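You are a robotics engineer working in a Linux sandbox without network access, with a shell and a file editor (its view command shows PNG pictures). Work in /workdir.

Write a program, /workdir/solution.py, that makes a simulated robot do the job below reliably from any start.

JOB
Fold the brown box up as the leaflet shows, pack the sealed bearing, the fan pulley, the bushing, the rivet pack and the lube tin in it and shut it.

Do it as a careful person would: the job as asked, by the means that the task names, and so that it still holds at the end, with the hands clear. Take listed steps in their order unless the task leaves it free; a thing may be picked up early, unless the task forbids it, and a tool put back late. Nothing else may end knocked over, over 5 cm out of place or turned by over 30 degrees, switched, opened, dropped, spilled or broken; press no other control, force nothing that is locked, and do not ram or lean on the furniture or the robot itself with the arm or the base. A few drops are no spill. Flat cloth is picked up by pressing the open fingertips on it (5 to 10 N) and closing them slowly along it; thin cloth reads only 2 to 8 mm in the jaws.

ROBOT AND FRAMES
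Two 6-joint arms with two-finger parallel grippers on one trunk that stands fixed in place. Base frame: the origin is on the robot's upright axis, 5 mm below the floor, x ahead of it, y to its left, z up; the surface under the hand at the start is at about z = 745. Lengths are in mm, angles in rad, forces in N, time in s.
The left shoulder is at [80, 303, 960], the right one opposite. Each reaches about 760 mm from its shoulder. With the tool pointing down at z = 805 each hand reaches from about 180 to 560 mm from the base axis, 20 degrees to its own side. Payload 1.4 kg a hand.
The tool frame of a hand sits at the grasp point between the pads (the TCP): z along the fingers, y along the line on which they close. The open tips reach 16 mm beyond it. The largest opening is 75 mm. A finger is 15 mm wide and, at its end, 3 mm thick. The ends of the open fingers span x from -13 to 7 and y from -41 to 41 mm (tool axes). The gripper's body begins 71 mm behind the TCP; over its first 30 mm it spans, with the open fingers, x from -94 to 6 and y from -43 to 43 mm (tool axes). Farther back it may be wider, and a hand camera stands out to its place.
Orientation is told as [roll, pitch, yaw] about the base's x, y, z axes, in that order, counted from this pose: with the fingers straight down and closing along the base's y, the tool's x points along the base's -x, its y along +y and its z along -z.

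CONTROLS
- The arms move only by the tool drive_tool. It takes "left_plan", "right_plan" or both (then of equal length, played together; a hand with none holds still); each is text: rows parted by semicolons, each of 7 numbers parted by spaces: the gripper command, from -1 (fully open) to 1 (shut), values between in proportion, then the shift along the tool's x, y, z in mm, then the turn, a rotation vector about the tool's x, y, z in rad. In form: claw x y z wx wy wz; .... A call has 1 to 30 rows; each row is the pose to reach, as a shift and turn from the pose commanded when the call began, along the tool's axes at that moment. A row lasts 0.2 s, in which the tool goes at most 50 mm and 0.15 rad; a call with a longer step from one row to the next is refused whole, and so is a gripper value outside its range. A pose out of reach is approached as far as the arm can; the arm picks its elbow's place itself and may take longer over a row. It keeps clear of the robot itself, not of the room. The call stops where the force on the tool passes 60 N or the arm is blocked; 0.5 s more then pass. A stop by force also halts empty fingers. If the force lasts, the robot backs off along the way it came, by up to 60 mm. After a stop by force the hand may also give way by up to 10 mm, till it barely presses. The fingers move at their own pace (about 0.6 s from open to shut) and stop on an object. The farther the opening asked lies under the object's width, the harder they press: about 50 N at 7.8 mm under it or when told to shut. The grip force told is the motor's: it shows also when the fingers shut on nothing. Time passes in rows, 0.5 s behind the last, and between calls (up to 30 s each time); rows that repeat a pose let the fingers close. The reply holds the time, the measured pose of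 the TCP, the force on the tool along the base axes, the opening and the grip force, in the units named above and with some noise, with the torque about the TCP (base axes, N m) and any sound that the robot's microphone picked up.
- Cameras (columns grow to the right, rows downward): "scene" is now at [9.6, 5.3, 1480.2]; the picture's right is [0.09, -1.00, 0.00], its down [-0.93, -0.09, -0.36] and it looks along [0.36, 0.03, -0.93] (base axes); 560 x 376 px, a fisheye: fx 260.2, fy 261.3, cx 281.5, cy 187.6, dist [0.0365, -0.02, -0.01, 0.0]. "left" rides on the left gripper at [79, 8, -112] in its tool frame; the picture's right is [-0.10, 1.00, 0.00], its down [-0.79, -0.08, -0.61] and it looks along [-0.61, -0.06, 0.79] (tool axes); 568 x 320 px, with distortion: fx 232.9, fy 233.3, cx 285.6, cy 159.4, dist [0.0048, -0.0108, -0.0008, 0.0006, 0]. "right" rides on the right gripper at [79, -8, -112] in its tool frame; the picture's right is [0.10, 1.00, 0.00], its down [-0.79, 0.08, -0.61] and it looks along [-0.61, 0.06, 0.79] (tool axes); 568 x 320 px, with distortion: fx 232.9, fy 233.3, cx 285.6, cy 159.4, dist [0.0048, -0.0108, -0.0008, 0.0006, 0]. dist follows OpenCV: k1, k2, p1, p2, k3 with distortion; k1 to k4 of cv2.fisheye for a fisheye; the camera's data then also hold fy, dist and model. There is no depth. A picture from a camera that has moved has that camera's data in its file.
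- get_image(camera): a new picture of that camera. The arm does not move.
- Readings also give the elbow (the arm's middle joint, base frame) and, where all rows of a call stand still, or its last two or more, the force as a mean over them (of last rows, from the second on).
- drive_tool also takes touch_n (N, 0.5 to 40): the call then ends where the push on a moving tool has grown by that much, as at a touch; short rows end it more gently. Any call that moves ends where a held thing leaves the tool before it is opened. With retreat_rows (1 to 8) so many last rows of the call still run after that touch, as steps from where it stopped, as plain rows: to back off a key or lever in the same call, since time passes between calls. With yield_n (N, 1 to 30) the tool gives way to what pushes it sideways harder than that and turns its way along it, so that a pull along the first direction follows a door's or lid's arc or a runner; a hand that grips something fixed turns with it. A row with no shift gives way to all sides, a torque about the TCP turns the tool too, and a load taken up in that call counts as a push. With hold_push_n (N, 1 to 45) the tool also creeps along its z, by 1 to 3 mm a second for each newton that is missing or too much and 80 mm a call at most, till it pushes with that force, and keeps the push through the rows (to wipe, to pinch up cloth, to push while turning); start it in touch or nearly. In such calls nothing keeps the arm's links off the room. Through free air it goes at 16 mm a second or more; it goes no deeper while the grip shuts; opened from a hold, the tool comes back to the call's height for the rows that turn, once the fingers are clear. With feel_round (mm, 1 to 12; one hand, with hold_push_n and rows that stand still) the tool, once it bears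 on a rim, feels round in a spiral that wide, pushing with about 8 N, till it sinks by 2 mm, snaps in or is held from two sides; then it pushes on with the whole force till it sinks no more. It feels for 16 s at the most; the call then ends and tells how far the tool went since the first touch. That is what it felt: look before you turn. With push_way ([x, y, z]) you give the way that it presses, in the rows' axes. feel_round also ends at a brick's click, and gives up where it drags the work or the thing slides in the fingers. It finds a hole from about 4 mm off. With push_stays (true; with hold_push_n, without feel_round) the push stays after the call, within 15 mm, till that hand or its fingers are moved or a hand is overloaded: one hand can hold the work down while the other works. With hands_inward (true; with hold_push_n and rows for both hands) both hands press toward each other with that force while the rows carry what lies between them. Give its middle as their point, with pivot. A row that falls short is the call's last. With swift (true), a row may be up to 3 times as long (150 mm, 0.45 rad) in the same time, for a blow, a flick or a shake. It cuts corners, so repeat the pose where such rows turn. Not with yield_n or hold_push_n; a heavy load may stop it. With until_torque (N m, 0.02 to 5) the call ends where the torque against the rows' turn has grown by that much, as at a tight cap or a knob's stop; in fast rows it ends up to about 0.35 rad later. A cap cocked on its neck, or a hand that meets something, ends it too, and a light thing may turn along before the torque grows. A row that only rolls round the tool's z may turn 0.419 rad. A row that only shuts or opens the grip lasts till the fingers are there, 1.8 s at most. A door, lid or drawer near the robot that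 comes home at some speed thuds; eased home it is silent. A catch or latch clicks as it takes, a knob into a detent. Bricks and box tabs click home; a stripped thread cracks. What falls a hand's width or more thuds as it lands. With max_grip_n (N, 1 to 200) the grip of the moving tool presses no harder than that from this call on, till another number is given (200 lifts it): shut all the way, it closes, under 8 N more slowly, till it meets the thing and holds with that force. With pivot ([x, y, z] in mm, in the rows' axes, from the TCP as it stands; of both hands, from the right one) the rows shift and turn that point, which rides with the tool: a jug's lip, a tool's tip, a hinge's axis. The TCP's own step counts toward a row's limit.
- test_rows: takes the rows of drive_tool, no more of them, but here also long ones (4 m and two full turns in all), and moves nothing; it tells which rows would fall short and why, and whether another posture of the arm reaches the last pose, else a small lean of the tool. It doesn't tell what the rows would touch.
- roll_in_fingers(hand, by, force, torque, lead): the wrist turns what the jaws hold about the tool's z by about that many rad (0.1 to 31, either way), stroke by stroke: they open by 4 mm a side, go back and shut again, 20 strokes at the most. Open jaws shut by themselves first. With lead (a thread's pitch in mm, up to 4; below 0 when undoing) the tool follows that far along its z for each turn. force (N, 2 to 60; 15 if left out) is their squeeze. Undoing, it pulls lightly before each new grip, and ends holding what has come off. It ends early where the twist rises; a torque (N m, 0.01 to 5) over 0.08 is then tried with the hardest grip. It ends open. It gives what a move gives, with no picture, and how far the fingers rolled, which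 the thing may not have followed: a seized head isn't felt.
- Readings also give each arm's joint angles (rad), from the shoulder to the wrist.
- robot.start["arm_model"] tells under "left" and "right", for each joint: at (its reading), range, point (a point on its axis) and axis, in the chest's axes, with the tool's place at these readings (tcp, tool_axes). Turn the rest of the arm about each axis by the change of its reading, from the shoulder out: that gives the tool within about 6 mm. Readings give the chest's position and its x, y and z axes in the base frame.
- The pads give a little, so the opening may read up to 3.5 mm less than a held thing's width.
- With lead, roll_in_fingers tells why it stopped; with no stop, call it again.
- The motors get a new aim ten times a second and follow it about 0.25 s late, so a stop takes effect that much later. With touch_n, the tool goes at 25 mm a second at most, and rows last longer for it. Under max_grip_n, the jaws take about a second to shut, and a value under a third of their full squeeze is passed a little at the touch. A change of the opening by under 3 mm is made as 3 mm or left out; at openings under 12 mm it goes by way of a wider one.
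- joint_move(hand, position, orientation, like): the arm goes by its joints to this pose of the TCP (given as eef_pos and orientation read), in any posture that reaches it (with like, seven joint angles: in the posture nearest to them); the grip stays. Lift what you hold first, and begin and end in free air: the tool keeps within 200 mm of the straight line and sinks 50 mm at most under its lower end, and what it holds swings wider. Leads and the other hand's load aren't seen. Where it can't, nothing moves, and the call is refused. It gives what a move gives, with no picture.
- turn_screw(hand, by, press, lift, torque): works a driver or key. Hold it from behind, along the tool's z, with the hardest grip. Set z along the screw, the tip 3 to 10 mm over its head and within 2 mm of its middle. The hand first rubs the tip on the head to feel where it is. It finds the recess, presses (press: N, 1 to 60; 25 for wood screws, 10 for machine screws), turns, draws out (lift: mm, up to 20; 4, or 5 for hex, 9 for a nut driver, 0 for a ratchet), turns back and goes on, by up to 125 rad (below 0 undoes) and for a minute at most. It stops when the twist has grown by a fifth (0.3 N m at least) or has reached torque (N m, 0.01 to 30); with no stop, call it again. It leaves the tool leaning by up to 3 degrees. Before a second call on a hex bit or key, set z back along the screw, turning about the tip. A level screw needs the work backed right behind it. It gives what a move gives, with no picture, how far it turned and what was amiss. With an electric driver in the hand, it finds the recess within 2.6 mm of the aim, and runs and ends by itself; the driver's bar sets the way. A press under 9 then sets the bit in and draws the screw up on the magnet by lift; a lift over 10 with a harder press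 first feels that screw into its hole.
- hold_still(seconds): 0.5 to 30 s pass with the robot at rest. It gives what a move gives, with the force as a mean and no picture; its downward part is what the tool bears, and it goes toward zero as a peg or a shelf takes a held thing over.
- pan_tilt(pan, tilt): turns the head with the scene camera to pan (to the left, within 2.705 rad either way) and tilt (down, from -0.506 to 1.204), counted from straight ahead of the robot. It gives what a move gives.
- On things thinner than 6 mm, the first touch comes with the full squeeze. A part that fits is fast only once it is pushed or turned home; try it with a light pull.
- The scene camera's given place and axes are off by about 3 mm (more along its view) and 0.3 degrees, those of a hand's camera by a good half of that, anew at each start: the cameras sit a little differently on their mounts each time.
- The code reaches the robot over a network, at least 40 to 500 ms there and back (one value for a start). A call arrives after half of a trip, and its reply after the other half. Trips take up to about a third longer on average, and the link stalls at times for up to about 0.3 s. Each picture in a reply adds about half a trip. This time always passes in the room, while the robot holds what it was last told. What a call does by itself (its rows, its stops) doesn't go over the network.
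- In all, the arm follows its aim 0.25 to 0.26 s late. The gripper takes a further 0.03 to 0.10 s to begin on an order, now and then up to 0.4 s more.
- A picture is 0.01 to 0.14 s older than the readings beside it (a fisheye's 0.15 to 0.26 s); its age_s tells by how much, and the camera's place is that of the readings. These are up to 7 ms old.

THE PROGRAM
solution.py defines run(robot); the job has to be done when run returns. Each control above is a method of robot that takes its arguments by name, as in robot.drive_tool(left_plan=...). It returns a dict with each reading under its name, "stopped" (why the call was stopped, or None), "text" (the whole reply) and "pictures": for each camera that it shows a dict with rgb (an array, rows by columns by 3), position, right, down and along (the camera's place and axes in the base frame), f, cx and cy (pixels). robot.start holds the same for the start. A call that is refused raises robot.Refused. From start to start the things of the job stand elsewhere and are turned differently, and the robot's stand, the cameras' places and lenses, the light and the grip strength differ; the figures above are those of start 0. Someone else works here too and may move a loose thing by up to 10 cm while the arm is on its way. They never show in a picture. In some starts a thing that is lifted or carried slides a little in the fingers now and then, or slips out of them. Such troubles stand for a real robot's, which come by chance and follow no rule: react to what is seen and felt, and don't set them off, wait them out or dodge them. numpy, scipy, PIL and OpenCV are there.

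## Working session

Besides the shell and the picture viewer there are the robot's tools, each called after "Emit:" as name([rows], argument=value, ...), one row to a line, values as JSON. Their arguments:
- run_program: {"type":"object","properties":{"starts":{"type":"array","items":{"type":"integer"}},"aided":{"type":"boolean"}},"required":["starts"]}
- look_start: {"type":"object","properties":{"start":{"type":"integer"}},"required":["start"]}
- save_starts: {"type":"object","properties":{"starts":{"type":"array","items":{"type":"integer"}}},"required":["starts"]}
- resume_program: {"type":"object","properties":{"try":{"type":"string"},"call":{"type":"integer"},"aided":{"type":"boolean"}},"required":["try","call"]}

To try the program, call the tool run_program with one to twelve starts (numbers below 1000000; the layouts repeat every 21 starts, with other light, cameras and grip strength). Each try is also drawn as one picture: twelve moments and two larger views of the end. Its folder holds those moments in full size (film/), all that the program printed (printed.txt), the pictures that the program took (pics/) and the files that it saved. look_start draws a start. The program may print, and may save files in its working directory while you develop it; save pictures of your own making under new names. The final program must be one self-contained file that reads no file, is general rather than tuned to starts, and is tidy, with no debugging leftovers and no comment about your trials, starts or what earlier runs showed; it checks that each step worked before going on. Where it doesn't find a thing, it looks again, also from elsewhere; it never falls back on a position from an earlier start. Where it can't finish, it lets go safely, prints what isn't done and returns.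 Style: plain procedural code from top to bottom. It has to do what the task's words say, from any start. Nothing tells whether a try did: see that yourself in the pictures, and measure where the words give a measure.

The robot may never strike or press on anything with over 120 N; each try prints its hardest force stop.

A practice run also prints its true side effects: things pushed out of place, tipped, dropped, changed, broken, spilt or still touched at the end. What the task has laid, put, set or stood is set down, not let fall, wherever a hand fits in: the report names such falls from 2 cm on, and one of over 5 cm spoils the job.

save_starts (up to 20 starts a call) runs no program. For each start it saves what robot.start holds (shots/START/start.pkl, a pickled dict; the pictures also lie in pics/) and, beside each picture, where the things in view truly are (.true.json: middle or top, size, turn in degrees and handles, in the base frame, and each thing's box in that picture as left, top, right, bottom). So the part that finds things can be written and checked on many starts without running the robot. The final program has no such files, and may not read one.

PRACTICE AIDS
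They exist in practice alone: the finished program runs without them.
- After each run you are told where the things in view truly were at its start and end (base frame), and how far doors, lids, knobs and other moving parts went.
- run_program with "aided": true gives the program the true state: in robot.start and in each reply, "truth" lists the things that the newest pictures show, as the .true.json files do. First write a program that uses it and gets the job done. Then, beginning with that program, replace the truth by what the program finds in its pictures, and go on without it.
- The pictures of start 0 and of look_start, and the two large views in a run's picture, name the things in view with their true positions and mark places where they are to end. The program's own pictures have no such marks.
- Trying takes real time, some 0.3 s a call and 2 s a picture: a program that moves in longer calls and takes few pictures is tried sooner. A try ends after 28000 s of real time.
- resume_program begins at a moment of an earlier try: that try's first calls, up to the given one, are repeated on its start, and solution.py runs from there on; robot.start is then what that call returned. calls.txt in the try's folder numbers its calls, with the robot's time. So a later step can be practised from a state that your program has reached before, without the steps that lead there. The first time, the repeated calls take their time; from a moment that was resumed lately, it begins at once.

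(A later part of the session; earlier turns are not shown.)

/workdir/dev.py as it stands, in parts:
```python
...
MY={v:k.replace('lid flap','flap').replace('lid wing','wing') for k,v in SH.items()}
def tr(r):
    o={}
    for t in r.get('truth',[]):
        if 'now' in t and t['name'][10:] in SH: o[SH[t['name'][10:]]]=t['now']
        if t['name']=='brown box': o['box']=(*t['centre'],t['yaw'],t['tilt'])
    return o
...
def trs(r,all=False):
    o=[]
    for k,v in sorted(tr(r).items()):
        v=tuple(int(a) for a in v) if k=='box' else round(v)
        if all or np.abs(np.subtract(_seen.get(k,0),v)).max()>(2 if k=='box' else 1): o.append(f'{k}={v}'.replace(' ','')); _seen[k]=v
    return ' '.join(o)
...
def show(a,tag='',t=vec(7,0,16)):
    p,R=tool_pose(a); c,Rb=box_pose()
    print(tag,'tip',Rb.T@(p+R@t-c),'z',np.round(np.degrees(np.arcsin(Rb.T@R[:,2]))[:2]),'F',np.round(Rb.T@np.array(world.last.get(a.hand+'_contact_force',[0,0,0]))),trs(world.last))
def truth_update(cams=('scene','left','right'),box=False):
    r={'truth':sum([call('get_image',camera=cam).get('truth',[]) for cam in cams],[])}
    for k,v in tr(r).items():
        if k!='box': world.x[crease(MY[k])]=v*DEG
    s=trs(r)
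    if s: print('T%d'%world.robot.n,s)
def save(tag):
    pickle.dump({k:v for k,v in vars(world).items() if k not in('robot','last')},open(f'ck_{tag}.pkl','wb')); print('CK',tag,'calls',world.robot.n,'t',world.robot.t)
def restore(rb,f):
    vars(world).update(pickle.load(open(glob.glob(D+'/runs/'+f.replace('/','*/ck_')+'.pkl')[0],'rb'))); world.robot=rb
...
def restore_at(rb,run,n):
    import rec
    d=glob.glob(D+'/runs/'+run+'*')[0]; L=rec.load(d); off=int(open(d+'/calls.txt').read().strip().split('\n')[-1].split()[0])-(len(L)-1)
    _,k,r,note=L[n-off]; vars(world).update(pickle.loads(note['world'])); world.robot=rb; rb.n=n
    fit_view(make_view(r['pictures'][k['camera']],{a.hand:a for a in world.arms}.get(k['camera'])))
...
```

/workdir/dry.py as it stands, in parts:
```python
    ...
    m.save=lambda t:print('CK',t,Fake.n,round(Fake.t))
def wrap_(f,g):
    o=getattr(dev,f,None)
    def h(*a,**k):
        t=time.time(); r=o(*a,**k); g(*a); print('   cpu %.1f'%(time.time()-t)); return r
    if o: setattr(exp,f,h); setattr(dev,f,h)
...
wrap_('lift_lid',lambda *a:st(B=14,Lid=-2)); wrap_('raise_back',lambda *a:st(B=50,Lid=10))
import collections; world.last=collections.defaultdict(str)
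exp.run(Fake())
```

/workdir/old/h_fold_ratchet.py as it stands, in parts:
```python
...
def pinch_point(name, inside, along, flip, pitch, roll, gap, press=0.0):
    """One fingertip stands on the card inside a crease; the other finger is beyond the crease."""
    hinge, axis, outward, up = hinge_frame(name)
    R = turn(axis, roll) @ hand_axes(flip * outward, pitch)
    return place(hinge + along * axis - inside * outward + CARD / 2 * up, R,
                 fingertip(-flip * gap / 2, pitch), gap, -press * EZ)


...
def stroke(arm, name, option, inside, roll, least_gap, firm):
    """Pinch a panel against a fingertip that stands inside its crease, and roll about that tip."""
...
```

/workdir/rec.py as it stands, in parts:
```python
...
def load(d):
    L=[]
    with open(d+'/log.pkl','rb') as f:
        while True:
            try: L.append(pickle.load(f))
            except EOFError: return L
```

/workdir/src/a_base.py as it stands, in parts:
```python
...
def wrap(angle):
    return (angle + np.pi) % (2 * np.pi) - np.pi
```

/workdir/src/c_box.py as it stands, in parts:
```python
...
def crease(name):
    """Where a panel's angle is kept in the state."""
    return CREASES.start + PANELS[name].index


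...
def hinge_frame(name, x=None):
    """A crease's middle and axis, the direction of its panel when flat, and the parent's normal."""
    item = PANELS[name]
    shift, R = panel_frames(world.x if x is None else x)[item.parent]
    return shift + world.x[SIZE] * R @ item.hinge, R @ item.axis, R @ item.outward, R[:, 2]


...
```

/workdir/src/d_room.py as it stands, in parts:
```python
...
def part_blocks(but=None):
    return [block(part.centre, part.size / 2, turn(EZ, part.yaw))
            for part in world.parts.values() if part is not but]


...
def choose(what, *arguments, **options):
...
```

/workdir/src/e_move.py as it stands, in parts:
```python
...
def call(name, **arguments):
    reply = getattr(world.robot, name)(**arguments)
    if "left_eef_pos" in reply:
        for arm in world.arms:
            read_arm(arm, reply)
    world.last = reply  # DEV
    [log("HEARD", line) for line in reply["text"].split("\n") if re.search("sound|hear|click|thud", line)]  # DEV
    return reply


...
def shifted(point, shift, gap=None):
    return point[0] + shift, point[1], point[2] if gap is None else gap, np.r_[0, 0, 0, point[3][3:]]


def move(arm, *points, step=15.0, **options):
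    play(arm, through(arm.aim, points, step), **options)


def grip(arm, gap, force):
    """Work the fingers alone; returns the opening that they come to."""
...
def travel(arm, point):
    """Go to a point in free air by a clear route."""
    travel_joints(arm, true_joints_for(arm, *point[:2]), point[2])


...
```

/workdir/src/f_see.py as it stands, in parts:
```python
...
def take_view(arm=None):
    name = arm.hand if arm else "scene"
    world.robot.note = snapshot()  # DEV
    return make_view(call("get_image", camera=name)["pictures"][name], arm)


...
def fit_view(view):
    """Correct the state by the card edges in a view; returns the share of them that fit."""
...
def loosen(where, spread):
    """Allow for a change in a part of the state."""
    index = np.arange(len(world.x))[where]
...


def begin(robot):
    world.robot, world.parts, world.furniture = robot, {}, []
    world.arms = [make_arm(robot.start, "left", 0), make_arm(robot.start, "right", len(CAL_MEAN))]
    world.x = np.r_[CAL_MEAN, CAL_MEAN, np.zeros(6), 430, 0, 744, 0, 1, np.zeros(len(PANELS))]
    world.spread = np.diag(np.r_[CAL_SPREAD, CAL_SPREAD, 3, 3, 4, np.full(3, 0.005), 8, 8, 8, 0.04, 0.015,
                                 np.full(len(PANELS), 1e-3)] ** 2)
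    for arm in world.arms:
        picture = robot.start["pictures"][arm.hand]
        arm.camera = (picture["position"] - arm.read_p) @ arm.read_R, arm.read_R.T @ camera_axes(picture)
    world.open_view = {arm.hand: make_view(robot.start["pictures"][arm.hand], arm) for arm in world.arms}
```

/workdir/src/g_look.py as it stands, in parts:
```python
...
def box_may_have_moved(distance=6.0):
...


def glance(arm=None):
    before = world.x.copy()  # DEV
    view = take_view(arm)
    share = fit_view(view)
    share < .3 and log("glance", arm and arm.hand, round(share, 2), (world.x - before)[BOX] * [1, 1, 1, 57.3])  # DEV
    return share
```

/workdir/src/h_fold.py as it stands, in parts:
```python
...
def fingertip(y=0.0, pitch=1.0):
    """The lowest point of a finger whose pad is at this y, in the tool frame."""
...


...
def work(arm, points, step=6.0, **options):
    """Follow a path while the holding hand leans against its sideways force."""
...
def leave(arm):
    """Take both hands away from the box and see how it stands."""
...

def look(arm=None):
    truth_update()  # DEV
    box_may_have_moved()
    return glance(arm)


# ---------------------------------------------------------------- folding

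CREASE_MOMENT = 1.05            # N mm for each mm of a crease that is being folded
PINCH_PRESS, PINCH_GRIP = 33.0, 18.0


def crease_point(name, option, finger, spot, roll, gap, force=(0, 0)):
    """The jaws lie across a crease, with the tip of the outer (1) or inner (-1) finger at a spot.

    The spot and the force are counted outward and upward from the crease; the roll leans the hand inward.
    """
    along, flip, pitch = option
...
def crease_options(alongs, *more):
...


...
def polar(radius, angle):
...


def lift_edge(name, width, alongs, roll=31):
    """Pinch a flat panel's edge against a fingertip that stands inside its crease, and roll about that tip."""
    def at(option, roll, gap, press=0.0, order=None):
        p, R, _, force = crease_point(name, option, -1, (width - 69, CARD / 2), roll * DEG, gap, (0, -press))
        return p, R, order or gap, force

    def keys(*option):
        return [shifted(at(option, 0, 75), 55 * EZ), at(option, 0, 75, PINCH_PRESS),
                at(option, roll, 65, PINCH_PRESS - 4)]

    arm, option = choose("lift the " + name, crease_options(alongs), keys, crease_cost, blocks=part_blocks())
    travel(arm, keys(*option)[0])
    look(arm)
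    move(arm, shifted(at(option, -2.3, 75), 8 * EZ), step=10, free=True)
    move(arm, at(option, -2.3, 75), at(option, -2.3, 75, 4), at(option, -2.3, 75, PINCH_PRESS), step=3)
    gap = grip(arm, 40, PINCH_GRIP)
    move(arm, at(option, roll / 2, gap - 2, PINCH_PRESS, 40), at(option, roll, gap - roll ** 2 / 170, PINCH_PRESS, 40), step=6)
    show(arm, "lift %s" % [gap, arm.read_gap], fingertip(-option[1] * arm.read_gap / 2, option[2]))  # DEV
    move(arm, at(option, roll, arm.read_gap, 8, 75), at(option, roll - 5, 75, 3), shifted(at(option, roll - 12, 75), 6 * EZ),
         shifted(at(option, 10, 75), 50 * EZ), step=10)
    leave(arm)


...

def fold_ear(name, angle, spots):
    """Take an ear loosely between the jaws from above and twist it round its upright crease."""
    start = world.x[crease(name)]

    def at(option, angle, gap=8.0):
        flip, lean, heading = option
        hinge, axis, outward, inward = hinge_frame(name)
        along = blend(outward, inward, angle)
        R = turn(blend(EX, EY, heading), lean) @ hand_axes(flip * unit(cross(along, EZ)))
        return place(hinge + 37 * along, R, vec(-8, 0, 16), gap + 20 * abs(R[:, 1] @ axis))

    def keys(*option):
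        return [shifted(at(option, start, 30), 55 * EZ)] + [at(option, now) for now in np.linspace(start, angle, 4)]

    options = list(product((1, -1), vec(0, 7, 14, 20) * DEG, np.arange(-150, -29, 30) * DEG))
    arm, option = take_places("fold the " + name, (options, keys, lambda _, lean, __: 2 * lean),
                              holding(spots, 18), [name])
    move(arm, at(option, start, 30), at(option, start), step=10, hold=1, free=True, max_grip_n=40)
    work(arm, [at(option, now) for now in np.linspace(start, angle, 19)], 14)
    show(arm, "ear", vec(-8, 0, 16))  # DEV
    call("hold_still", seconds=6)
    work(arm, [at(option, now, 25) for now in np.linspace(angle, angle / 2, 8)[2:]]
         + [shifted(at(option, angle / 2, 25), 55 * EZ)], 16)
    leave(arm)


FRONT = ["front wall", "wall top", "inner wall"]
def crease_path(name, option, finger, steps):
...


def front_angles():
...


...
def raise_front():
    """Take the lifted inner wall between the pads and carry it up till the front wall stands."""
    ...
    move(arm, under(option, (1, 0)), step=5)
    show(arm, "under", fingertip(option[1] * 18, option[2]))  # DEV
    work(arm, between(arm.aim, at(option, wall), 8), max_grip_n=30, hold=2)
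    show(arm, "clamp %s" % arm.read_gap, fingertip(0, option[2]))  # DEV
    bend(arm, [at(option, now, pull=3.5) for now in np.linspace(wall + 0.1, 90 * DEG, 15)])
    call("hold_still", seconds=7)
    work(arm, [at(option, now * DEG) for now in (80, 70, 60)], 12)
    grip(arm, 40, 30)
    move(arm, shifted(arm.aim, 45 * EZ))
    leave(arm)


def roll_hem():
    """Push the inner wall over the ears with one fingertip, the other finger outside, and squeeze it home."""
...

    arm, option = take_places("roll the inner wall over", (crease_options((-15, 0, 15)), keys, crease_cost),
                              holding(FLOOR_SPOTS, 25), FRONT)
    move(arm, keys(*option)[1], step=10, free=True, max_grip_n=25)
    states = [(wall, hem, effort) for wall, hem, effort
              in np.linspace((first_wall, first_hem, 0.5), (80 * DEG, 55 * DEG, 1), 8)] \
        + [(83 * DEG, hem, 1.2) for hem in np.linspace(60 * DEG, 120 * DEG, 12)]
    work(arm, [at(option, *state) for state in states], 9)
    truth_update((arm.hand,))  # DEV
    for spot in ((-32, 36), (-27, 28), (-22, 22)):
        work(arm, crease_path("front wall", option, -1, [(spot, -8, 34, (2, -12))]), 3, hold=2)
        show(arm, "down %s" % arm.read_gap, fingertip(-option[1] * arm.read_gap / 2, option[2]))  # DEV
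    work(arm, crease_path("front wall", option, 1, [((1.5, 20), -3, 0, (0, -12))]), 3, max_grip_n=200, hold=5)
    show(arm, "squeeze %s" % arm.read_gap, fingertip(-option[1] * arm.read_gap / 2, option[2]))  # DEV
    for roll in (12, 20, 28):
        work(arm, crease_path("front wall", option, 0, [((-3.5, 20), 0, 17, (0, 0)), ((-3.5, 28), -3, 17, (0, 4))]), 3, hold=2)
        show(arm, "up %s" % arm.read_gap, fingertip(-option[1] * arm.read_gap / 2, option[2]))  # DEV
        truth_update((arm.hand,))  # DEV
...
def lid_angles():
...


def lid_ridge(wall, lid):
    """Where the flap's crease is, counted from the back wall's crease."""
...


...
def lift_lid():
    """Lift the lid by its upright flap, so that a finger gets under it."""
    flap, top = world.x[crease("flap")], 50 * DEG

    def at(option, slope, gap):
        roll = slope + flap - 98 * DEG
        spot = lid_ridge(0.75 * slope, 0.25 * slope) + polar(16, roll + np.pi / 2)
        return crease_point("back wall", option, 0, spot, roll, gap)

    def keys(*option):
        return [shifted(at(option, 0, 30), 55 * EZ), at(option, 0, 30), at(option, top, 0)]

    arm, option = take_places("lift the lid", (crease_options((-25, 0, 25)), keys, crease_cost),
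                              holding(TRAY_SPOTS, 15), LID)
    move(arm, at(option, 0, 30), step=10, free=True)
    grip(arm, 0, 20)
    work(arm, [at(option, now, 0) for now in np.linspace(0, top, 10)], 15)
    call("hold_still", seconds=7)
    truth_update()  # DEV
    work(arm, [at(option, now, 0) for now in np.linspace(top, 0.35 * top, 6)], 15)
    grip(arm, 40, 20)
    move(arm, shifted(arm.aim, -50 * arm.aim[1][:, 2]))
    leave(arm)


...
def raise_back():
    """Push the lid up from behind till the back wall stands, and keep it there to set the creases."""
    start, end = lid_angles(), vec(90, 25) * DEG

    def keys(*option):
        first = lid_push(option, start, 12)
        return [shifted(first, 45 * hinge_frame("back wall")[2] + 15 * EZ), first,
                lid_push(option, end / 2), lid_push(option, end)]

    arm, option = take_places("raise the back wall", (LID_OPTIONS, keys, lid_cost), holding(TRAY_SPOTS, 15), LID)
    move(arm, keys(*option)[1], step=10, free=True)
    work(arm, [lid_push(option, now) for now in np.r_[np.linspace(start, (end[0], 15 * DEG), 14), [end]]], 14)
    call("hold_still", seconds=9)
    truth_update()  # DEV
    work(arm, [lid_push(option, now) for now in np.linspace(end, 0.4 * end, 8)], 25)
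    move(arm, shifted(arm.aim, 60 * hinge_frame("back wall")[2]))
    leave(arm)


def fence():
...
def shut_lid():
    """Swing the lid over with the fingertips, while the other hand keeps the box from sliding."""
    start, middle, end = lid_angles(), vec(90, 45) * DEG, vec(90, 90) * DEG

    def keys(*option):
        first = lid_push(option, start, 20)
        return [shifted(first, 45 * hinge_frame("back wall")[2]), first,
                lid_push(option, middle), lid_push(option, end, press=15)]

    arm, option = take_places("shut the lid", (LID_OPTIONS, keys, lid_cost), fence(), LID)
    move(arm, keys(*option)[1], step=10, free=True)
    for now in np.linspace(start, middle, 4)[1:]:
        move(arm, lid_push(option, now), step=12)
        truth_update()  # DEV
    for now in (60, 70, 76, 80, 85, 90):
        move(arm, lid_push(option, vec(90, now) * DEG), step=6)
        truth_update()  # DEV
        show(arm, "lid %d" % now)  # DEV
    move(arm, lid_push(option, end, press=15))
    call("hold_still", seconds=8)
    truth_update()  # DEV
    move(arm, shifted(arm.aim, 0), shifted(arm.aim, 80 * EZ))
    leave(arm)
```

View /workdir/runs/032_start18/film.png

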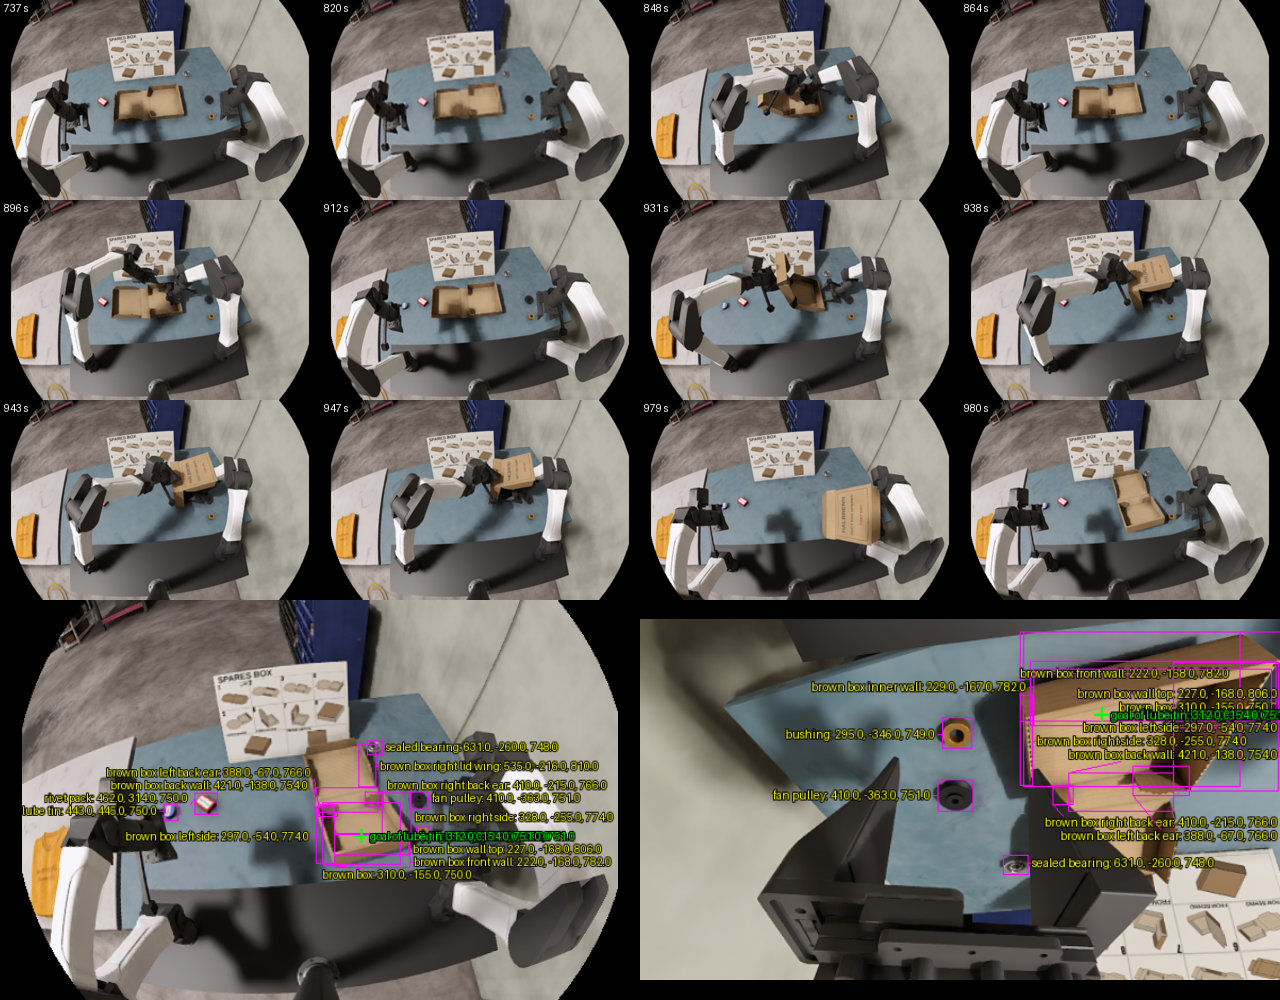

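```bash
cd /workdir && sed -i 's/    start, end = lid_angles(), vec(90, 25) \* DEG/    start, end = vec(11, 0) * DEG, vec(90, 25) * DEG/; s/    start, middle, end = lid_angles(), vec/    start, middle, end = np.minimum(lid_angles(), vec(45, 8) * DEG), vec/' src/h_fold.py
cat > exp.py <<'E'
from dev import *
def run(rb):
    restore_at(rb,'032',390); L,R=world.arms; world.x[crease('back wall')]=14*DEG
    raise_back(); save('raised'); world.x[crease('back wall')]=50*DEG
    shut_lid(); save('shut')
E
timeout 100 python dry.py 2>&1 | grep -v "^  "
```

```text
pair raise the back wall left [0.0, -1.57, 0.0] [0.0, -40.0, 3.14, 0.61] -0.01
CK raised 10 34
pair shut the lid left [0.0, -1.05, 0.0] [-1.0, 0.7, 25.0] -0.02
CK shut 28 77
```

Emit:
resume_program(try="032_start18", call=390, aided=true)

```text
start 18: the program ran to its end; ended at 970 s after 79 calls; force stops 0; side effects: none; picture: runs/033_start18/film.png
truly, at the start (base frame, mm): brown box middle [380.0, -100.0, 742.0], turned 5.0 degrees; sealed bearing middle [631.0, -260.0, 748.0], turned 115.0 degrees; brown box inside top [380.0, -98.0, 743.0], turned 5.0 degrees; fan pulley middle [410.0, -363.0, 751.0], turned 34.0 degrees; bushing middle [295.0, -346.0, 749.0], turned -121.0 degrees; rivet pack middle [462.0, 314.0, 750.0], turned -128.0 degrees; lube tin middle [443.0, 445.0, 750.0], turned -180.0 degrees; brown box wall top middle [393.0, -243.0, 742.0], turned to -0.0 degrees (shut 90.0, open 0.0); brown box inner wall middle [395.0, -270.0, 742.0], turned to 0.0 degrees (shut 90.0, open 0.0); brown box lid middle [361.0, 125.0, 742.0], turned to 0.0 degrees (shut 90.0, open 0.0); brown box front wall middle [390.0, -216.0, 742.0], turned to -0.0 degrees (shut 90.0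, open 0.0); brown box back wall middle [371.0, 15.0, 742.0], turned to -0.0 degrees (shut 90.0, open 0.0); brown box left lid wing middle [246.0, 119.0, 742.0], turned to 0.0 degrees (shut 90.0, open 0.0); brown box left front ear middle [265.0, -228.0, 742.0], turned to -0.0 degrees (shut 90.0, open 0.0); brown box left back ear middle [246.0, 4.0, 742.0], turned to 0.0 degrees (shut 90.0, open 0.0); brown box lid flap middle [352.0, 231.0, 742.0], turned to 0.0 degrees (shut 90.0, open 0.0)
truly, at the end (base frame, mm): brown box middle [437.0, -79.0, 742.0], turned 1.0 degrees; sealed bearing middle [631.0, -260.0, 748.0], turned 115.0 degrees; brown box inside top [437.0, -77.0, 743.0], turned 1.0 degrees; fan pulley middle [410.0, -363.0, 751.0], turned 34.0 degrees; bushing middle [295.0, -346.0, 749.0], turned -121.0 degrees; rivet pack middle [462.0, 314.0, 750.0], turned -128.0 degrees; lube tin middle [443.0, 445.0, 750.0], turned -180.0 degrees; brown box wall top middle [438.0, -167.0, 790.0], turned to 84.6 degrees (shut 90.0, open 0.0); brown box left side middle [335.0, -80.0, 766.0], turned to 89.4 degrees (shut 90.0, open 0.0); brown box front wall middle [438.0, -171.0, 766.0], turned to 89.4 degrees (shut 90.0, open 0.0); brown box inner wall middle [438.0, -163.0, 767.0], turned to 94.5 degrees (shut 90.0, open 0.0); brown box left lid wing middle [340.0, -8.0, 858.0], turned to 93.3 degrees (shut 90.0, open 0.0); brown box lid flap middle [437.0, -35.0, 934.0], turned to 97.7 degrees (shut 90.0, open 0.0); brown box left back ear middle [361.0, 9.0, 766.0], turned to 88.2 degrees (shut 90.0, open 0.0); brown box lid middle [436.0, 12.0, 861.0], turned to 57.2 degrees (shut 90.0, open 0.0); brown box back wall middle [436.0, 27.0, 761.0], turned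 to 52.7 degrees (shut 90.0, open 0.0)
truly, parts that move: brown box wall top turns from 90 (shut) to 0 (open) degrees: -0 at the start, -0 to 84.7 on the way, 84.6 at the end; brown box inner wall turns from 90 (shut) to 0 (open) degrees: 0 at the start, 0 to 94.5 on the way, 94.5 at the end; brown box lid turns from 90 (shut) to 0 (open) degrees: 0 at the start, -0.8 to 91.8 on the way, 57.2 at the end; brown box front wall turns from 90 (shut) to 0 (open) degrees: -0 at the start, -0 to 89.4 on the way, 89.4 at the end; brown box back wall turns from 90 (shut) to 0 (open) degrees: -0 at the start, -0 to 90.5 on the way, 52.7 at the end; brown box left lid wing turns from 90 (shut) to 0 (open) degrees: 0 at the start, 0 to 93.5 on the way, 93.3 at the end; brown box left front ear turns from 90 (shut) to 0 (open) degrees: -0 at the start, -0 to -0 on the way, -0 at the end; brown box left back ear turns from 90 (shut) to 0 (open) degrees: 0 at the start, 0 to 90.1 on the way, 88.2 at the end
pair raise the back wall left [0.0, -1.57, 0.0] [0.0, -40.0, 3.14, 0.61] -0.01
T396 F=89 Fl=96 I=94 Lbe=89 Ls=89 Lw=94 Rbe=90 Rs=90 Rw=95 T=85 box=(433,-73,742,2,0)
glance left 0.0 [0. 0. 0. 0.]
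T403 B=90 Lid=26
T411 Lid=11
glance None 0.0 [0. 0. 0. 0.]
CK raised calls 412 t 910.0
pair shut the lid left [0.0, -1.05, 0.0] [-1.0, 0.7, 25.0] -0.02
glance left 0.0 [0. 0. 0. 0.]
T424 Lid=13 box=(433,-80,744,1,1)
T428 B=86 Lid=18
T432 B=90 Lid=42 box=(435,-79,747,1,4)
T436 Lid=58
lid 60 tip [  0.3 -32.6 124.1] z [  0. -39.] F [0. 0. 0.] 
T440 Lid=69 box=(439,-79,748,1,4)
lid 70 tip [  3.3 -45.9 104.7] z [  1. -39.] F [0. 0. 0.] 
T444 Lid=77 box=(434,-80,742,1,0)
lid 76 tip [ -1.5 -49.4  83.9] z [  0. -39.] F [0. 0. 0.] 
T448 Lid=79
lid 80 tip [  0.3 -53.3  79.2] z [  0. -40.] F [0. 0. 0.] 
T452 Lid=86
lid 85 tip [ -2.6 -57.3  63.8] z [ -0. -40.] F [0. 0. 0.] 
T456 Lid=90
lid 90 tip [ -1.5 -58.1  53.4] z [  0. -40.] F [0. 0. 0.] 
T461 Fl=98 Lid=92
T468 B=53 Lid=57 box=(437,-79,742,1,0)
CK shut calls 469 t 968.8
```

```bash
cd /workdir
python - <<'E'
s=open('src/h_fold.py').read()
# look / expect
a=s.index('def look(arm=None)'); b=s.index('# ---------------------------------------------------------------- folding')
s=s[:a]+'''def look(arm=None):
    box_may_have_moved()
    return glance(arm)


def expect(name, angle, spread=7 * DEG):
    """Forget what was known of a crease, and take it to be near this angle."""
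    index = crease(name)
    world.x[index], world.spread[index], world.spread[:, index] = angle, 0, 0
    world.spread[index, index] = spread ** 2


def angle_of(name):
    return world.x[crease(name)]


'''+s[b:]
s=s.replace('PINCH_PRESS, PINCH_GRIP = 33.0, 18.0','SET = 0.59                      # the share of a fold that stays when it has been held for some seconds\nPINCH_PRESS = 33.0')
a=s.index('def lift_edge('); b=s.index('def fold_ear')
s=s[:a]+'''def pinch_point(name, option, anchor, roll, gap, press=0.0, order=None):
    """The inner fingertip stands this far inside a crease, and the hand is rolled about it."""
    p, R, _, force = crease_point(name, option, -1, (-anchor, CARD / 2), roll, gap, (0, -press))
    return p, R, order or gap, force


def pinch_task(name, width, roll):
    def keys(*option):
        return [shifted(pinch_point(name, option, 69 - width, 15 * DEG, 75), 55 * EZ),
                pinch_point(name, option, 69 - width, 0, 75, PINCH_PRESS),
                pinch_point(name, option, 69 - width, roll, 65, PINCH_PRESS - 4),
                pinch_point(name, option, 45, 28 * DEG, 25, PINCH_PRESS - 4)]

    return crease_options((-25, 0, 25)), keys, crease_cost


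def pinch(arm, name, option, width, start, angle, roll):
    """One stroke toward an angle: one fingertip pins the card while the other carries the panel's edge over.

    Returns the angle that the stroke should have reached.
    """
    anchor = min(69 - width * np.cos(start), 48)

    def at(*arguments):
        return pinch_point(name, option, anchor, *arguments)

    rolls = np.linspace(0, roll, 8)[1:]
    slants = np.arcsin(np.minimum(np.sin(start) + anchor / width * np.sin(rolls), 0.995))
    gaps = anchor * np.cos(rolls) + width * np.cos(slants)
    least = anchor * np.cos(roll) + max(width * np.cos(angle - roll), 2) + 1
    move(arm, shifted(at(0, 75), 45 * EZ), shifted(at(-0.04, 75), 8 * EZ), step=10, free=True)
    move(arm, *[at(-0.04, 75, press) for press in (0, 4, PINCH_PRESS)], step=3)
    first = grip(arm, 40, 18 if start < 15 * DEG else 11)
    move(arm, *[at(now, gap, PINCH_PRESS, max(gap - 14, least)) for now, gap in zip(rolls, gaps)], step=8)
    if anchor > 37 and angle > roll + np.pi / 2:
        gap = (anchor * np.sin(angle) + CARD / 2 * (1 + np.cos(angle))) / np.sin(angle - roll)
        move(arm, at(roll, gap, PINCH_PRESS, gap - 2), step=3, hold=2, max_grip_n=25)
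        reached = angle
    else:
        reached = min(roll + slants[-1], angle)
    call("hold_still", seconds=8 if reached == angle else 2)
    show(arm, "pinch %.0f %s want %.0f" % (anchor, [first, arm.read_gap], reached / DEG), fingertip(-option[1] * arm.read_gap / 2, option[2]))  # DEV
    move(arm, at(roll - 3 * DEG, 75, 20), at(roll - 11 * DEG, 75, 3), shifted(at(15 * DEG, 75), 6 * EZ), step=5)
    move(arm, shifted(at(15 * DEG, 75), 55 * EZ), free=True)
    return reached


def fold_panel(name, angle):
    """Fold a panel to an angle, stroke by stroke."""
    width = PANELS[name].width * world.x[SIZE]
    task = pinch_task(name, width, 31 * DEG)
    arm, option = choose("fold the " + name, *task, blocks=part_blocks())
    travel(arm, task[1](*option)[0])
    look(arm)
    for _ in range(6):
        reached = pinch(arm, name, option, width, angle_of(name), angle, 31 * DEG)
        expect(name, reached * (SET if reached == angle else 0.53))
        look(arm)
        if reached == angle:
            break
    leave(arm)


def lift_inner_wall():
    task = pinch_task("wall top", 53, 42 * DEG)
    arm, option = choose("lift the inner wall", *task, blocks=part_blocks())
    travel(arm, task[1](*option)[0])
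    look(arm)
    expect("inner wall", 0.5 * pinch(arm, "wall top", option, 53, front_angles()[1], 75 * DEG, 42 * DEG))
    look(arm)
    leave(arm)


'''+s[b:]
s=s.replace('''         + [shifted(at(option, angle / 2, 25), 55 * EZ)], 16)
''','''         + [shifted(at(option, angle / 2, 25), 55 * EZ, 75)], 16)
    expect(name, SET * (angle - 8 * DEG))
    loosen(crease(PANELS[name].parent), 3 * DEG)
    look(arm)
''')
s=s.replace('''    move(arm, shifted(arm.aim, 45 * EZ))
    leave(arm)''','''    move(arm, shifted(arm.aim, 45 * EZ, 75))
    expect("front wall", 48 * DEG)
    expect("inner wall", hem)
    look(arm)
    leave(arm)''')
a=s.index('    truth_update((arm.hand,))  # DEV\n    for spot in ((-32'); b=s.index('LID = [')
s=s[:a]+'''    work(arm, crease_path("front wall", option, -1, [(spot, -8, 34, (2, -12)) for spot in ((-32, 36), (-22, 22))]),
         2, hold=3)
    show(arm, "down %s" % arm.read_gap, fingertip(-option[1] * arm.read_gap / 2, option[2]))  # DEV
    work(arm, crease_path("front wall", option, 1, [((1.5, 20), -3, 0, (0, -10))]), 3, max_grip_n=200, hold=5)
    show(arm, "squeeze %s" % arm.read_gap, fingertip(-option[1] * arm.read_gap / 2, option[2]))  # DEV
    clicks = world.clicks
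    for roll in (20, 24, 28):
        if world.clicks - clicks >= 2:
            break
        work(arm, crease_path("front wall", option, 0, [((-3.5, 20), 0, 17, (0, 0)), ((-3.5, 28), -3, 17, (0, 4))]),
             3, hold=2)
        grip(arm, 0, 35)
        p, R, gap, force = crease_point("front wall", option, 0, (-2, 27), roll * DEG, 0, (0, -12))
        work(arm, [(p, R, gap, force - np.r_[0, 0, 0, 55 * option[1] * EY])], 3, hold=10)
        show(arm, "roll %s" % arm.read_gap, fingertip(-option[1] * arm.read_gap / 2, option[2]))  # DEV
    call("hold_still", seconds=4)
    work(arm, [shifted(arm.aim, 0, 40)] + crease_path("front wall", option, 0, [((-3.5, 28), 0, 40, (0, 0))]), 4)
    move(arm, shifted(arm.aim, 65 * EZ, 75))
    for name in FRONT + ["left side", "right side", "left front ear", "right front ear"]:
        expect(name, np.pi / 2, DEG)
    look(arm)
    leave(arm)


'''+s[b:]
s=s.replace('''flap, top = world.x[crease("flap")], 50 * DEG''','''flap, top = world.x[crease("flap")], 70 * DEG''')
s=s.replace('''        roll = slope + flap - 98 * DEG
        spot = lid_ridge(0.75 * slope, 0.25 * slope) + polar(16, roll + np.pi / 2)
        return crease_point("back wall", option, 0, spot, roll, gap)''','''        roll = max(slope + flap - 92 * DEG, -40 * DEG)
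        spot = lid_ridge(0.8 * slope, 0.2 * slope) + polar(18, slope + flap) + polar(min(gap / 2, 9), roll)
        return crease_point("back wall", option, 1, spot, roll, gap)''')
s=s.replace('''        return [shifted(at(option, 0, 30), 55 * EZ), at(option, 0, 30), at(option, top, 0)]''','''        first = at(option, 0, 30)
        return [shifted(first, -55 * first[1][:, 2]), first, at(option, top, 0)]''')
s=s.replace('''    move(arm, shifted(arm.aim, -50 * arm.aim[1][:, 2]))
''','''    move(arm, shifted(arm.aim, -50 * arm.aim[1][:, 2], 75))
    expect("back wall", 26 * DEG)
    expect("lid", 0, 3 * DEG)
    look(arm)
''')
s=s.replace('''    move(arm, shifted(arm.aim, 60 * hinge_frame("back wall")[2]))
''','''    move(arm, shifted(arm.aim, 60 * hinge_frame("back wall")[2]))
    expect("back wall", 48 * DEG)
    expect("lid", 11 * DEG, 4 * DEG)
''')
s=s.replace('start, end = vec(11, 0) * DEG,','start, end = np.minimum(lid_angles(), vec(20, 0) * DEG),')
s=s.replace("    truth_update()  # DEV\n","")
open('src/h_fold.py','w').write(s)

s=open('src/e_move.py').read()
s=s.replace('''    world.last = reply  # DEV
''','''    world.clicks += str(reply.get("heard")).count("click")
    world.last = reply  # DEV
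    note_truth(reply)  # DEV
''')
open('src/e_move.py','w').write(s)
s=open('src/f_see.py').read()
s=s.replace('world.robot, world.parts, world.furniture = robot, {}, []','world.robot, world.parts, world.furniture, world.clicks = robot, {}, [], 0')
open('src/f_see.py','w').write(s)
s=open('src/g_look.py').read()
a=s.index('def glance')
s=s[:a]+'''def glance(arm=None):
    view = take_view(arm)
    share = fit_view(view)
    compare(arm, share)  # DEV
    return share


'''
open('src/g_look.py','w').write(s)
s=open('dev.py').read()
s+='''
TRUE={}; world.clicks=0
def note_truth(r): TRUE.update(tr(r))
_err={}
def compare(arm,share):
    t=tr(world.last); o=[]
    for k,v in t.items():
        if k=='box':
            e=np.r_[world.x[BOX][:2]-v[:2],wrap(world.x[BOX][3]-v[3]*DEG)/DEG]
            if np.abs(e-_err.get(k,0)).max()>3.5: o.append('box%s'%e.round()); _err[k]=e
        else:
            e=world.x[crease(MY[k])]/DEG-v
            if abs(e-_err.get(k,0))>3.5: o.append('%s%+.0f'%(k,e)); _err[k]=e
    s=trs(world.last)
    if o or s or share<.3: print('V%d%s'%(world.robot.n,arm.hand[0] if arm else ''),'%.1f'%share,s,'ERR '*bool(o)+' '.join(o))
'''
s=s.replace("""    print(tag,'tip',Rb.T@(p+R@t-c),'z',np.round(np.degrees(np.arcsin(Rb.T@R[:,2]))[:2]),'F',np.round(Rb.T@np.array(world.last.get(a.hand+'_contact_force',[0,0,0]))),trs(world.last))""","""    I=lambda v:','.join('%d'%round(x) for x in v)
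    print(tag,'tip',I(Rb.T@(p+R@t-c)),'F',I(Rb.T@np.array(world.last.get(a.hand+'_contact_force',[0,0,0]))),trs(world.last))""")
open('dev.py','w').write(s)
E
python - <<'E'
import sys; sys.path.insert(0,'/workdir')
import rec
for n,k,r,_ in rec.load('/workdir/runs/026_start18'):
    if 'click' in r['text']: print([ (k,r[k]) for k in r if k!='text' and 'click' in str(r[k])])
E
cat > exp.py <<'E'
from dev import *
def run(rb):
    restore(rb,'015/dragged'); rb.n=47
    for s in('left','right'): fold_panel(s+' side',140*DEG)
    save('sides')
    for e,a in(('front',140),('back',160)):
        for s in('left','right'): fold_ear(f'{s} {e} ear',a*DEG,{(x,y):0 for x in(-50,0,50) for y in(-155,-50,50,130,200,280)})
    save('ears')
    lift_inner_wall(); raise_front(); roll_hem(); save('hem')
    for s in('left','right'): fold_panel(s+' wing',156*DEG)
    fold_panel('flap',80*DEG); save('flap')
    lift_lid(); raise_back(); save('raised')
E
python - <<'E'
s=open('/workdir/dry.py').read()
a=s.index("def wrap_"); b=s.index("import collections")
open('/workdir/dry.py','w').write(s[:a]+s[b:])
E
timeout 100 python dry.py 2>&1 | grep -v "^  "
```

```text
[('heard', 'click, click')]
Traceback (most recent call last):
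IndentationError: expected an indented block after 'for' statement on line 442
```

```bash
cd /workdir && ls && wc -l src/*.py *.py
```

```text
__pycache__
cal0.py
cal1.py
dev.py
dry.py
exp.py
exp_lid.py
flat0.py
geo.py
kin.py
lg.py
mont.py
old
parts.py
pics
rec.py
runs
shots
solution.py
src
start0
sync.py
t1.py
t2.py
t3.py
t4.py
t5.py
t6.py
t7.py
t8.py
t9.py
tab.py
top.py
v
   77 src/a_base.py
  134 src/b_arm.py
   96 src/c_box.py
  156 src/d_room.py
  227 src/e_move.py
  252 src/f_see.py
   72 src/g_look.py
  448 src/h_fold.py
   30 cal0.py
   66 cal1.py
   79 dev.py
   22 dry.py
   12 exp.py
    5 exp_lid.py
   66 flat0.py
   28 geo.py
   33 kin.py
   11 lg.py
   16 mont.py
   15 parts.py
   18 rec.py
    6 solution.py
   13 sync.py
   11 t1.py
   19 t2.py
   32 t3.py
   20 t4.py
   15 t5.py
   17 t6.py
   28 t7.py
   21 t8.py
    6 t9.py
    9 tab.py
   15 top.py
 2075 total
```

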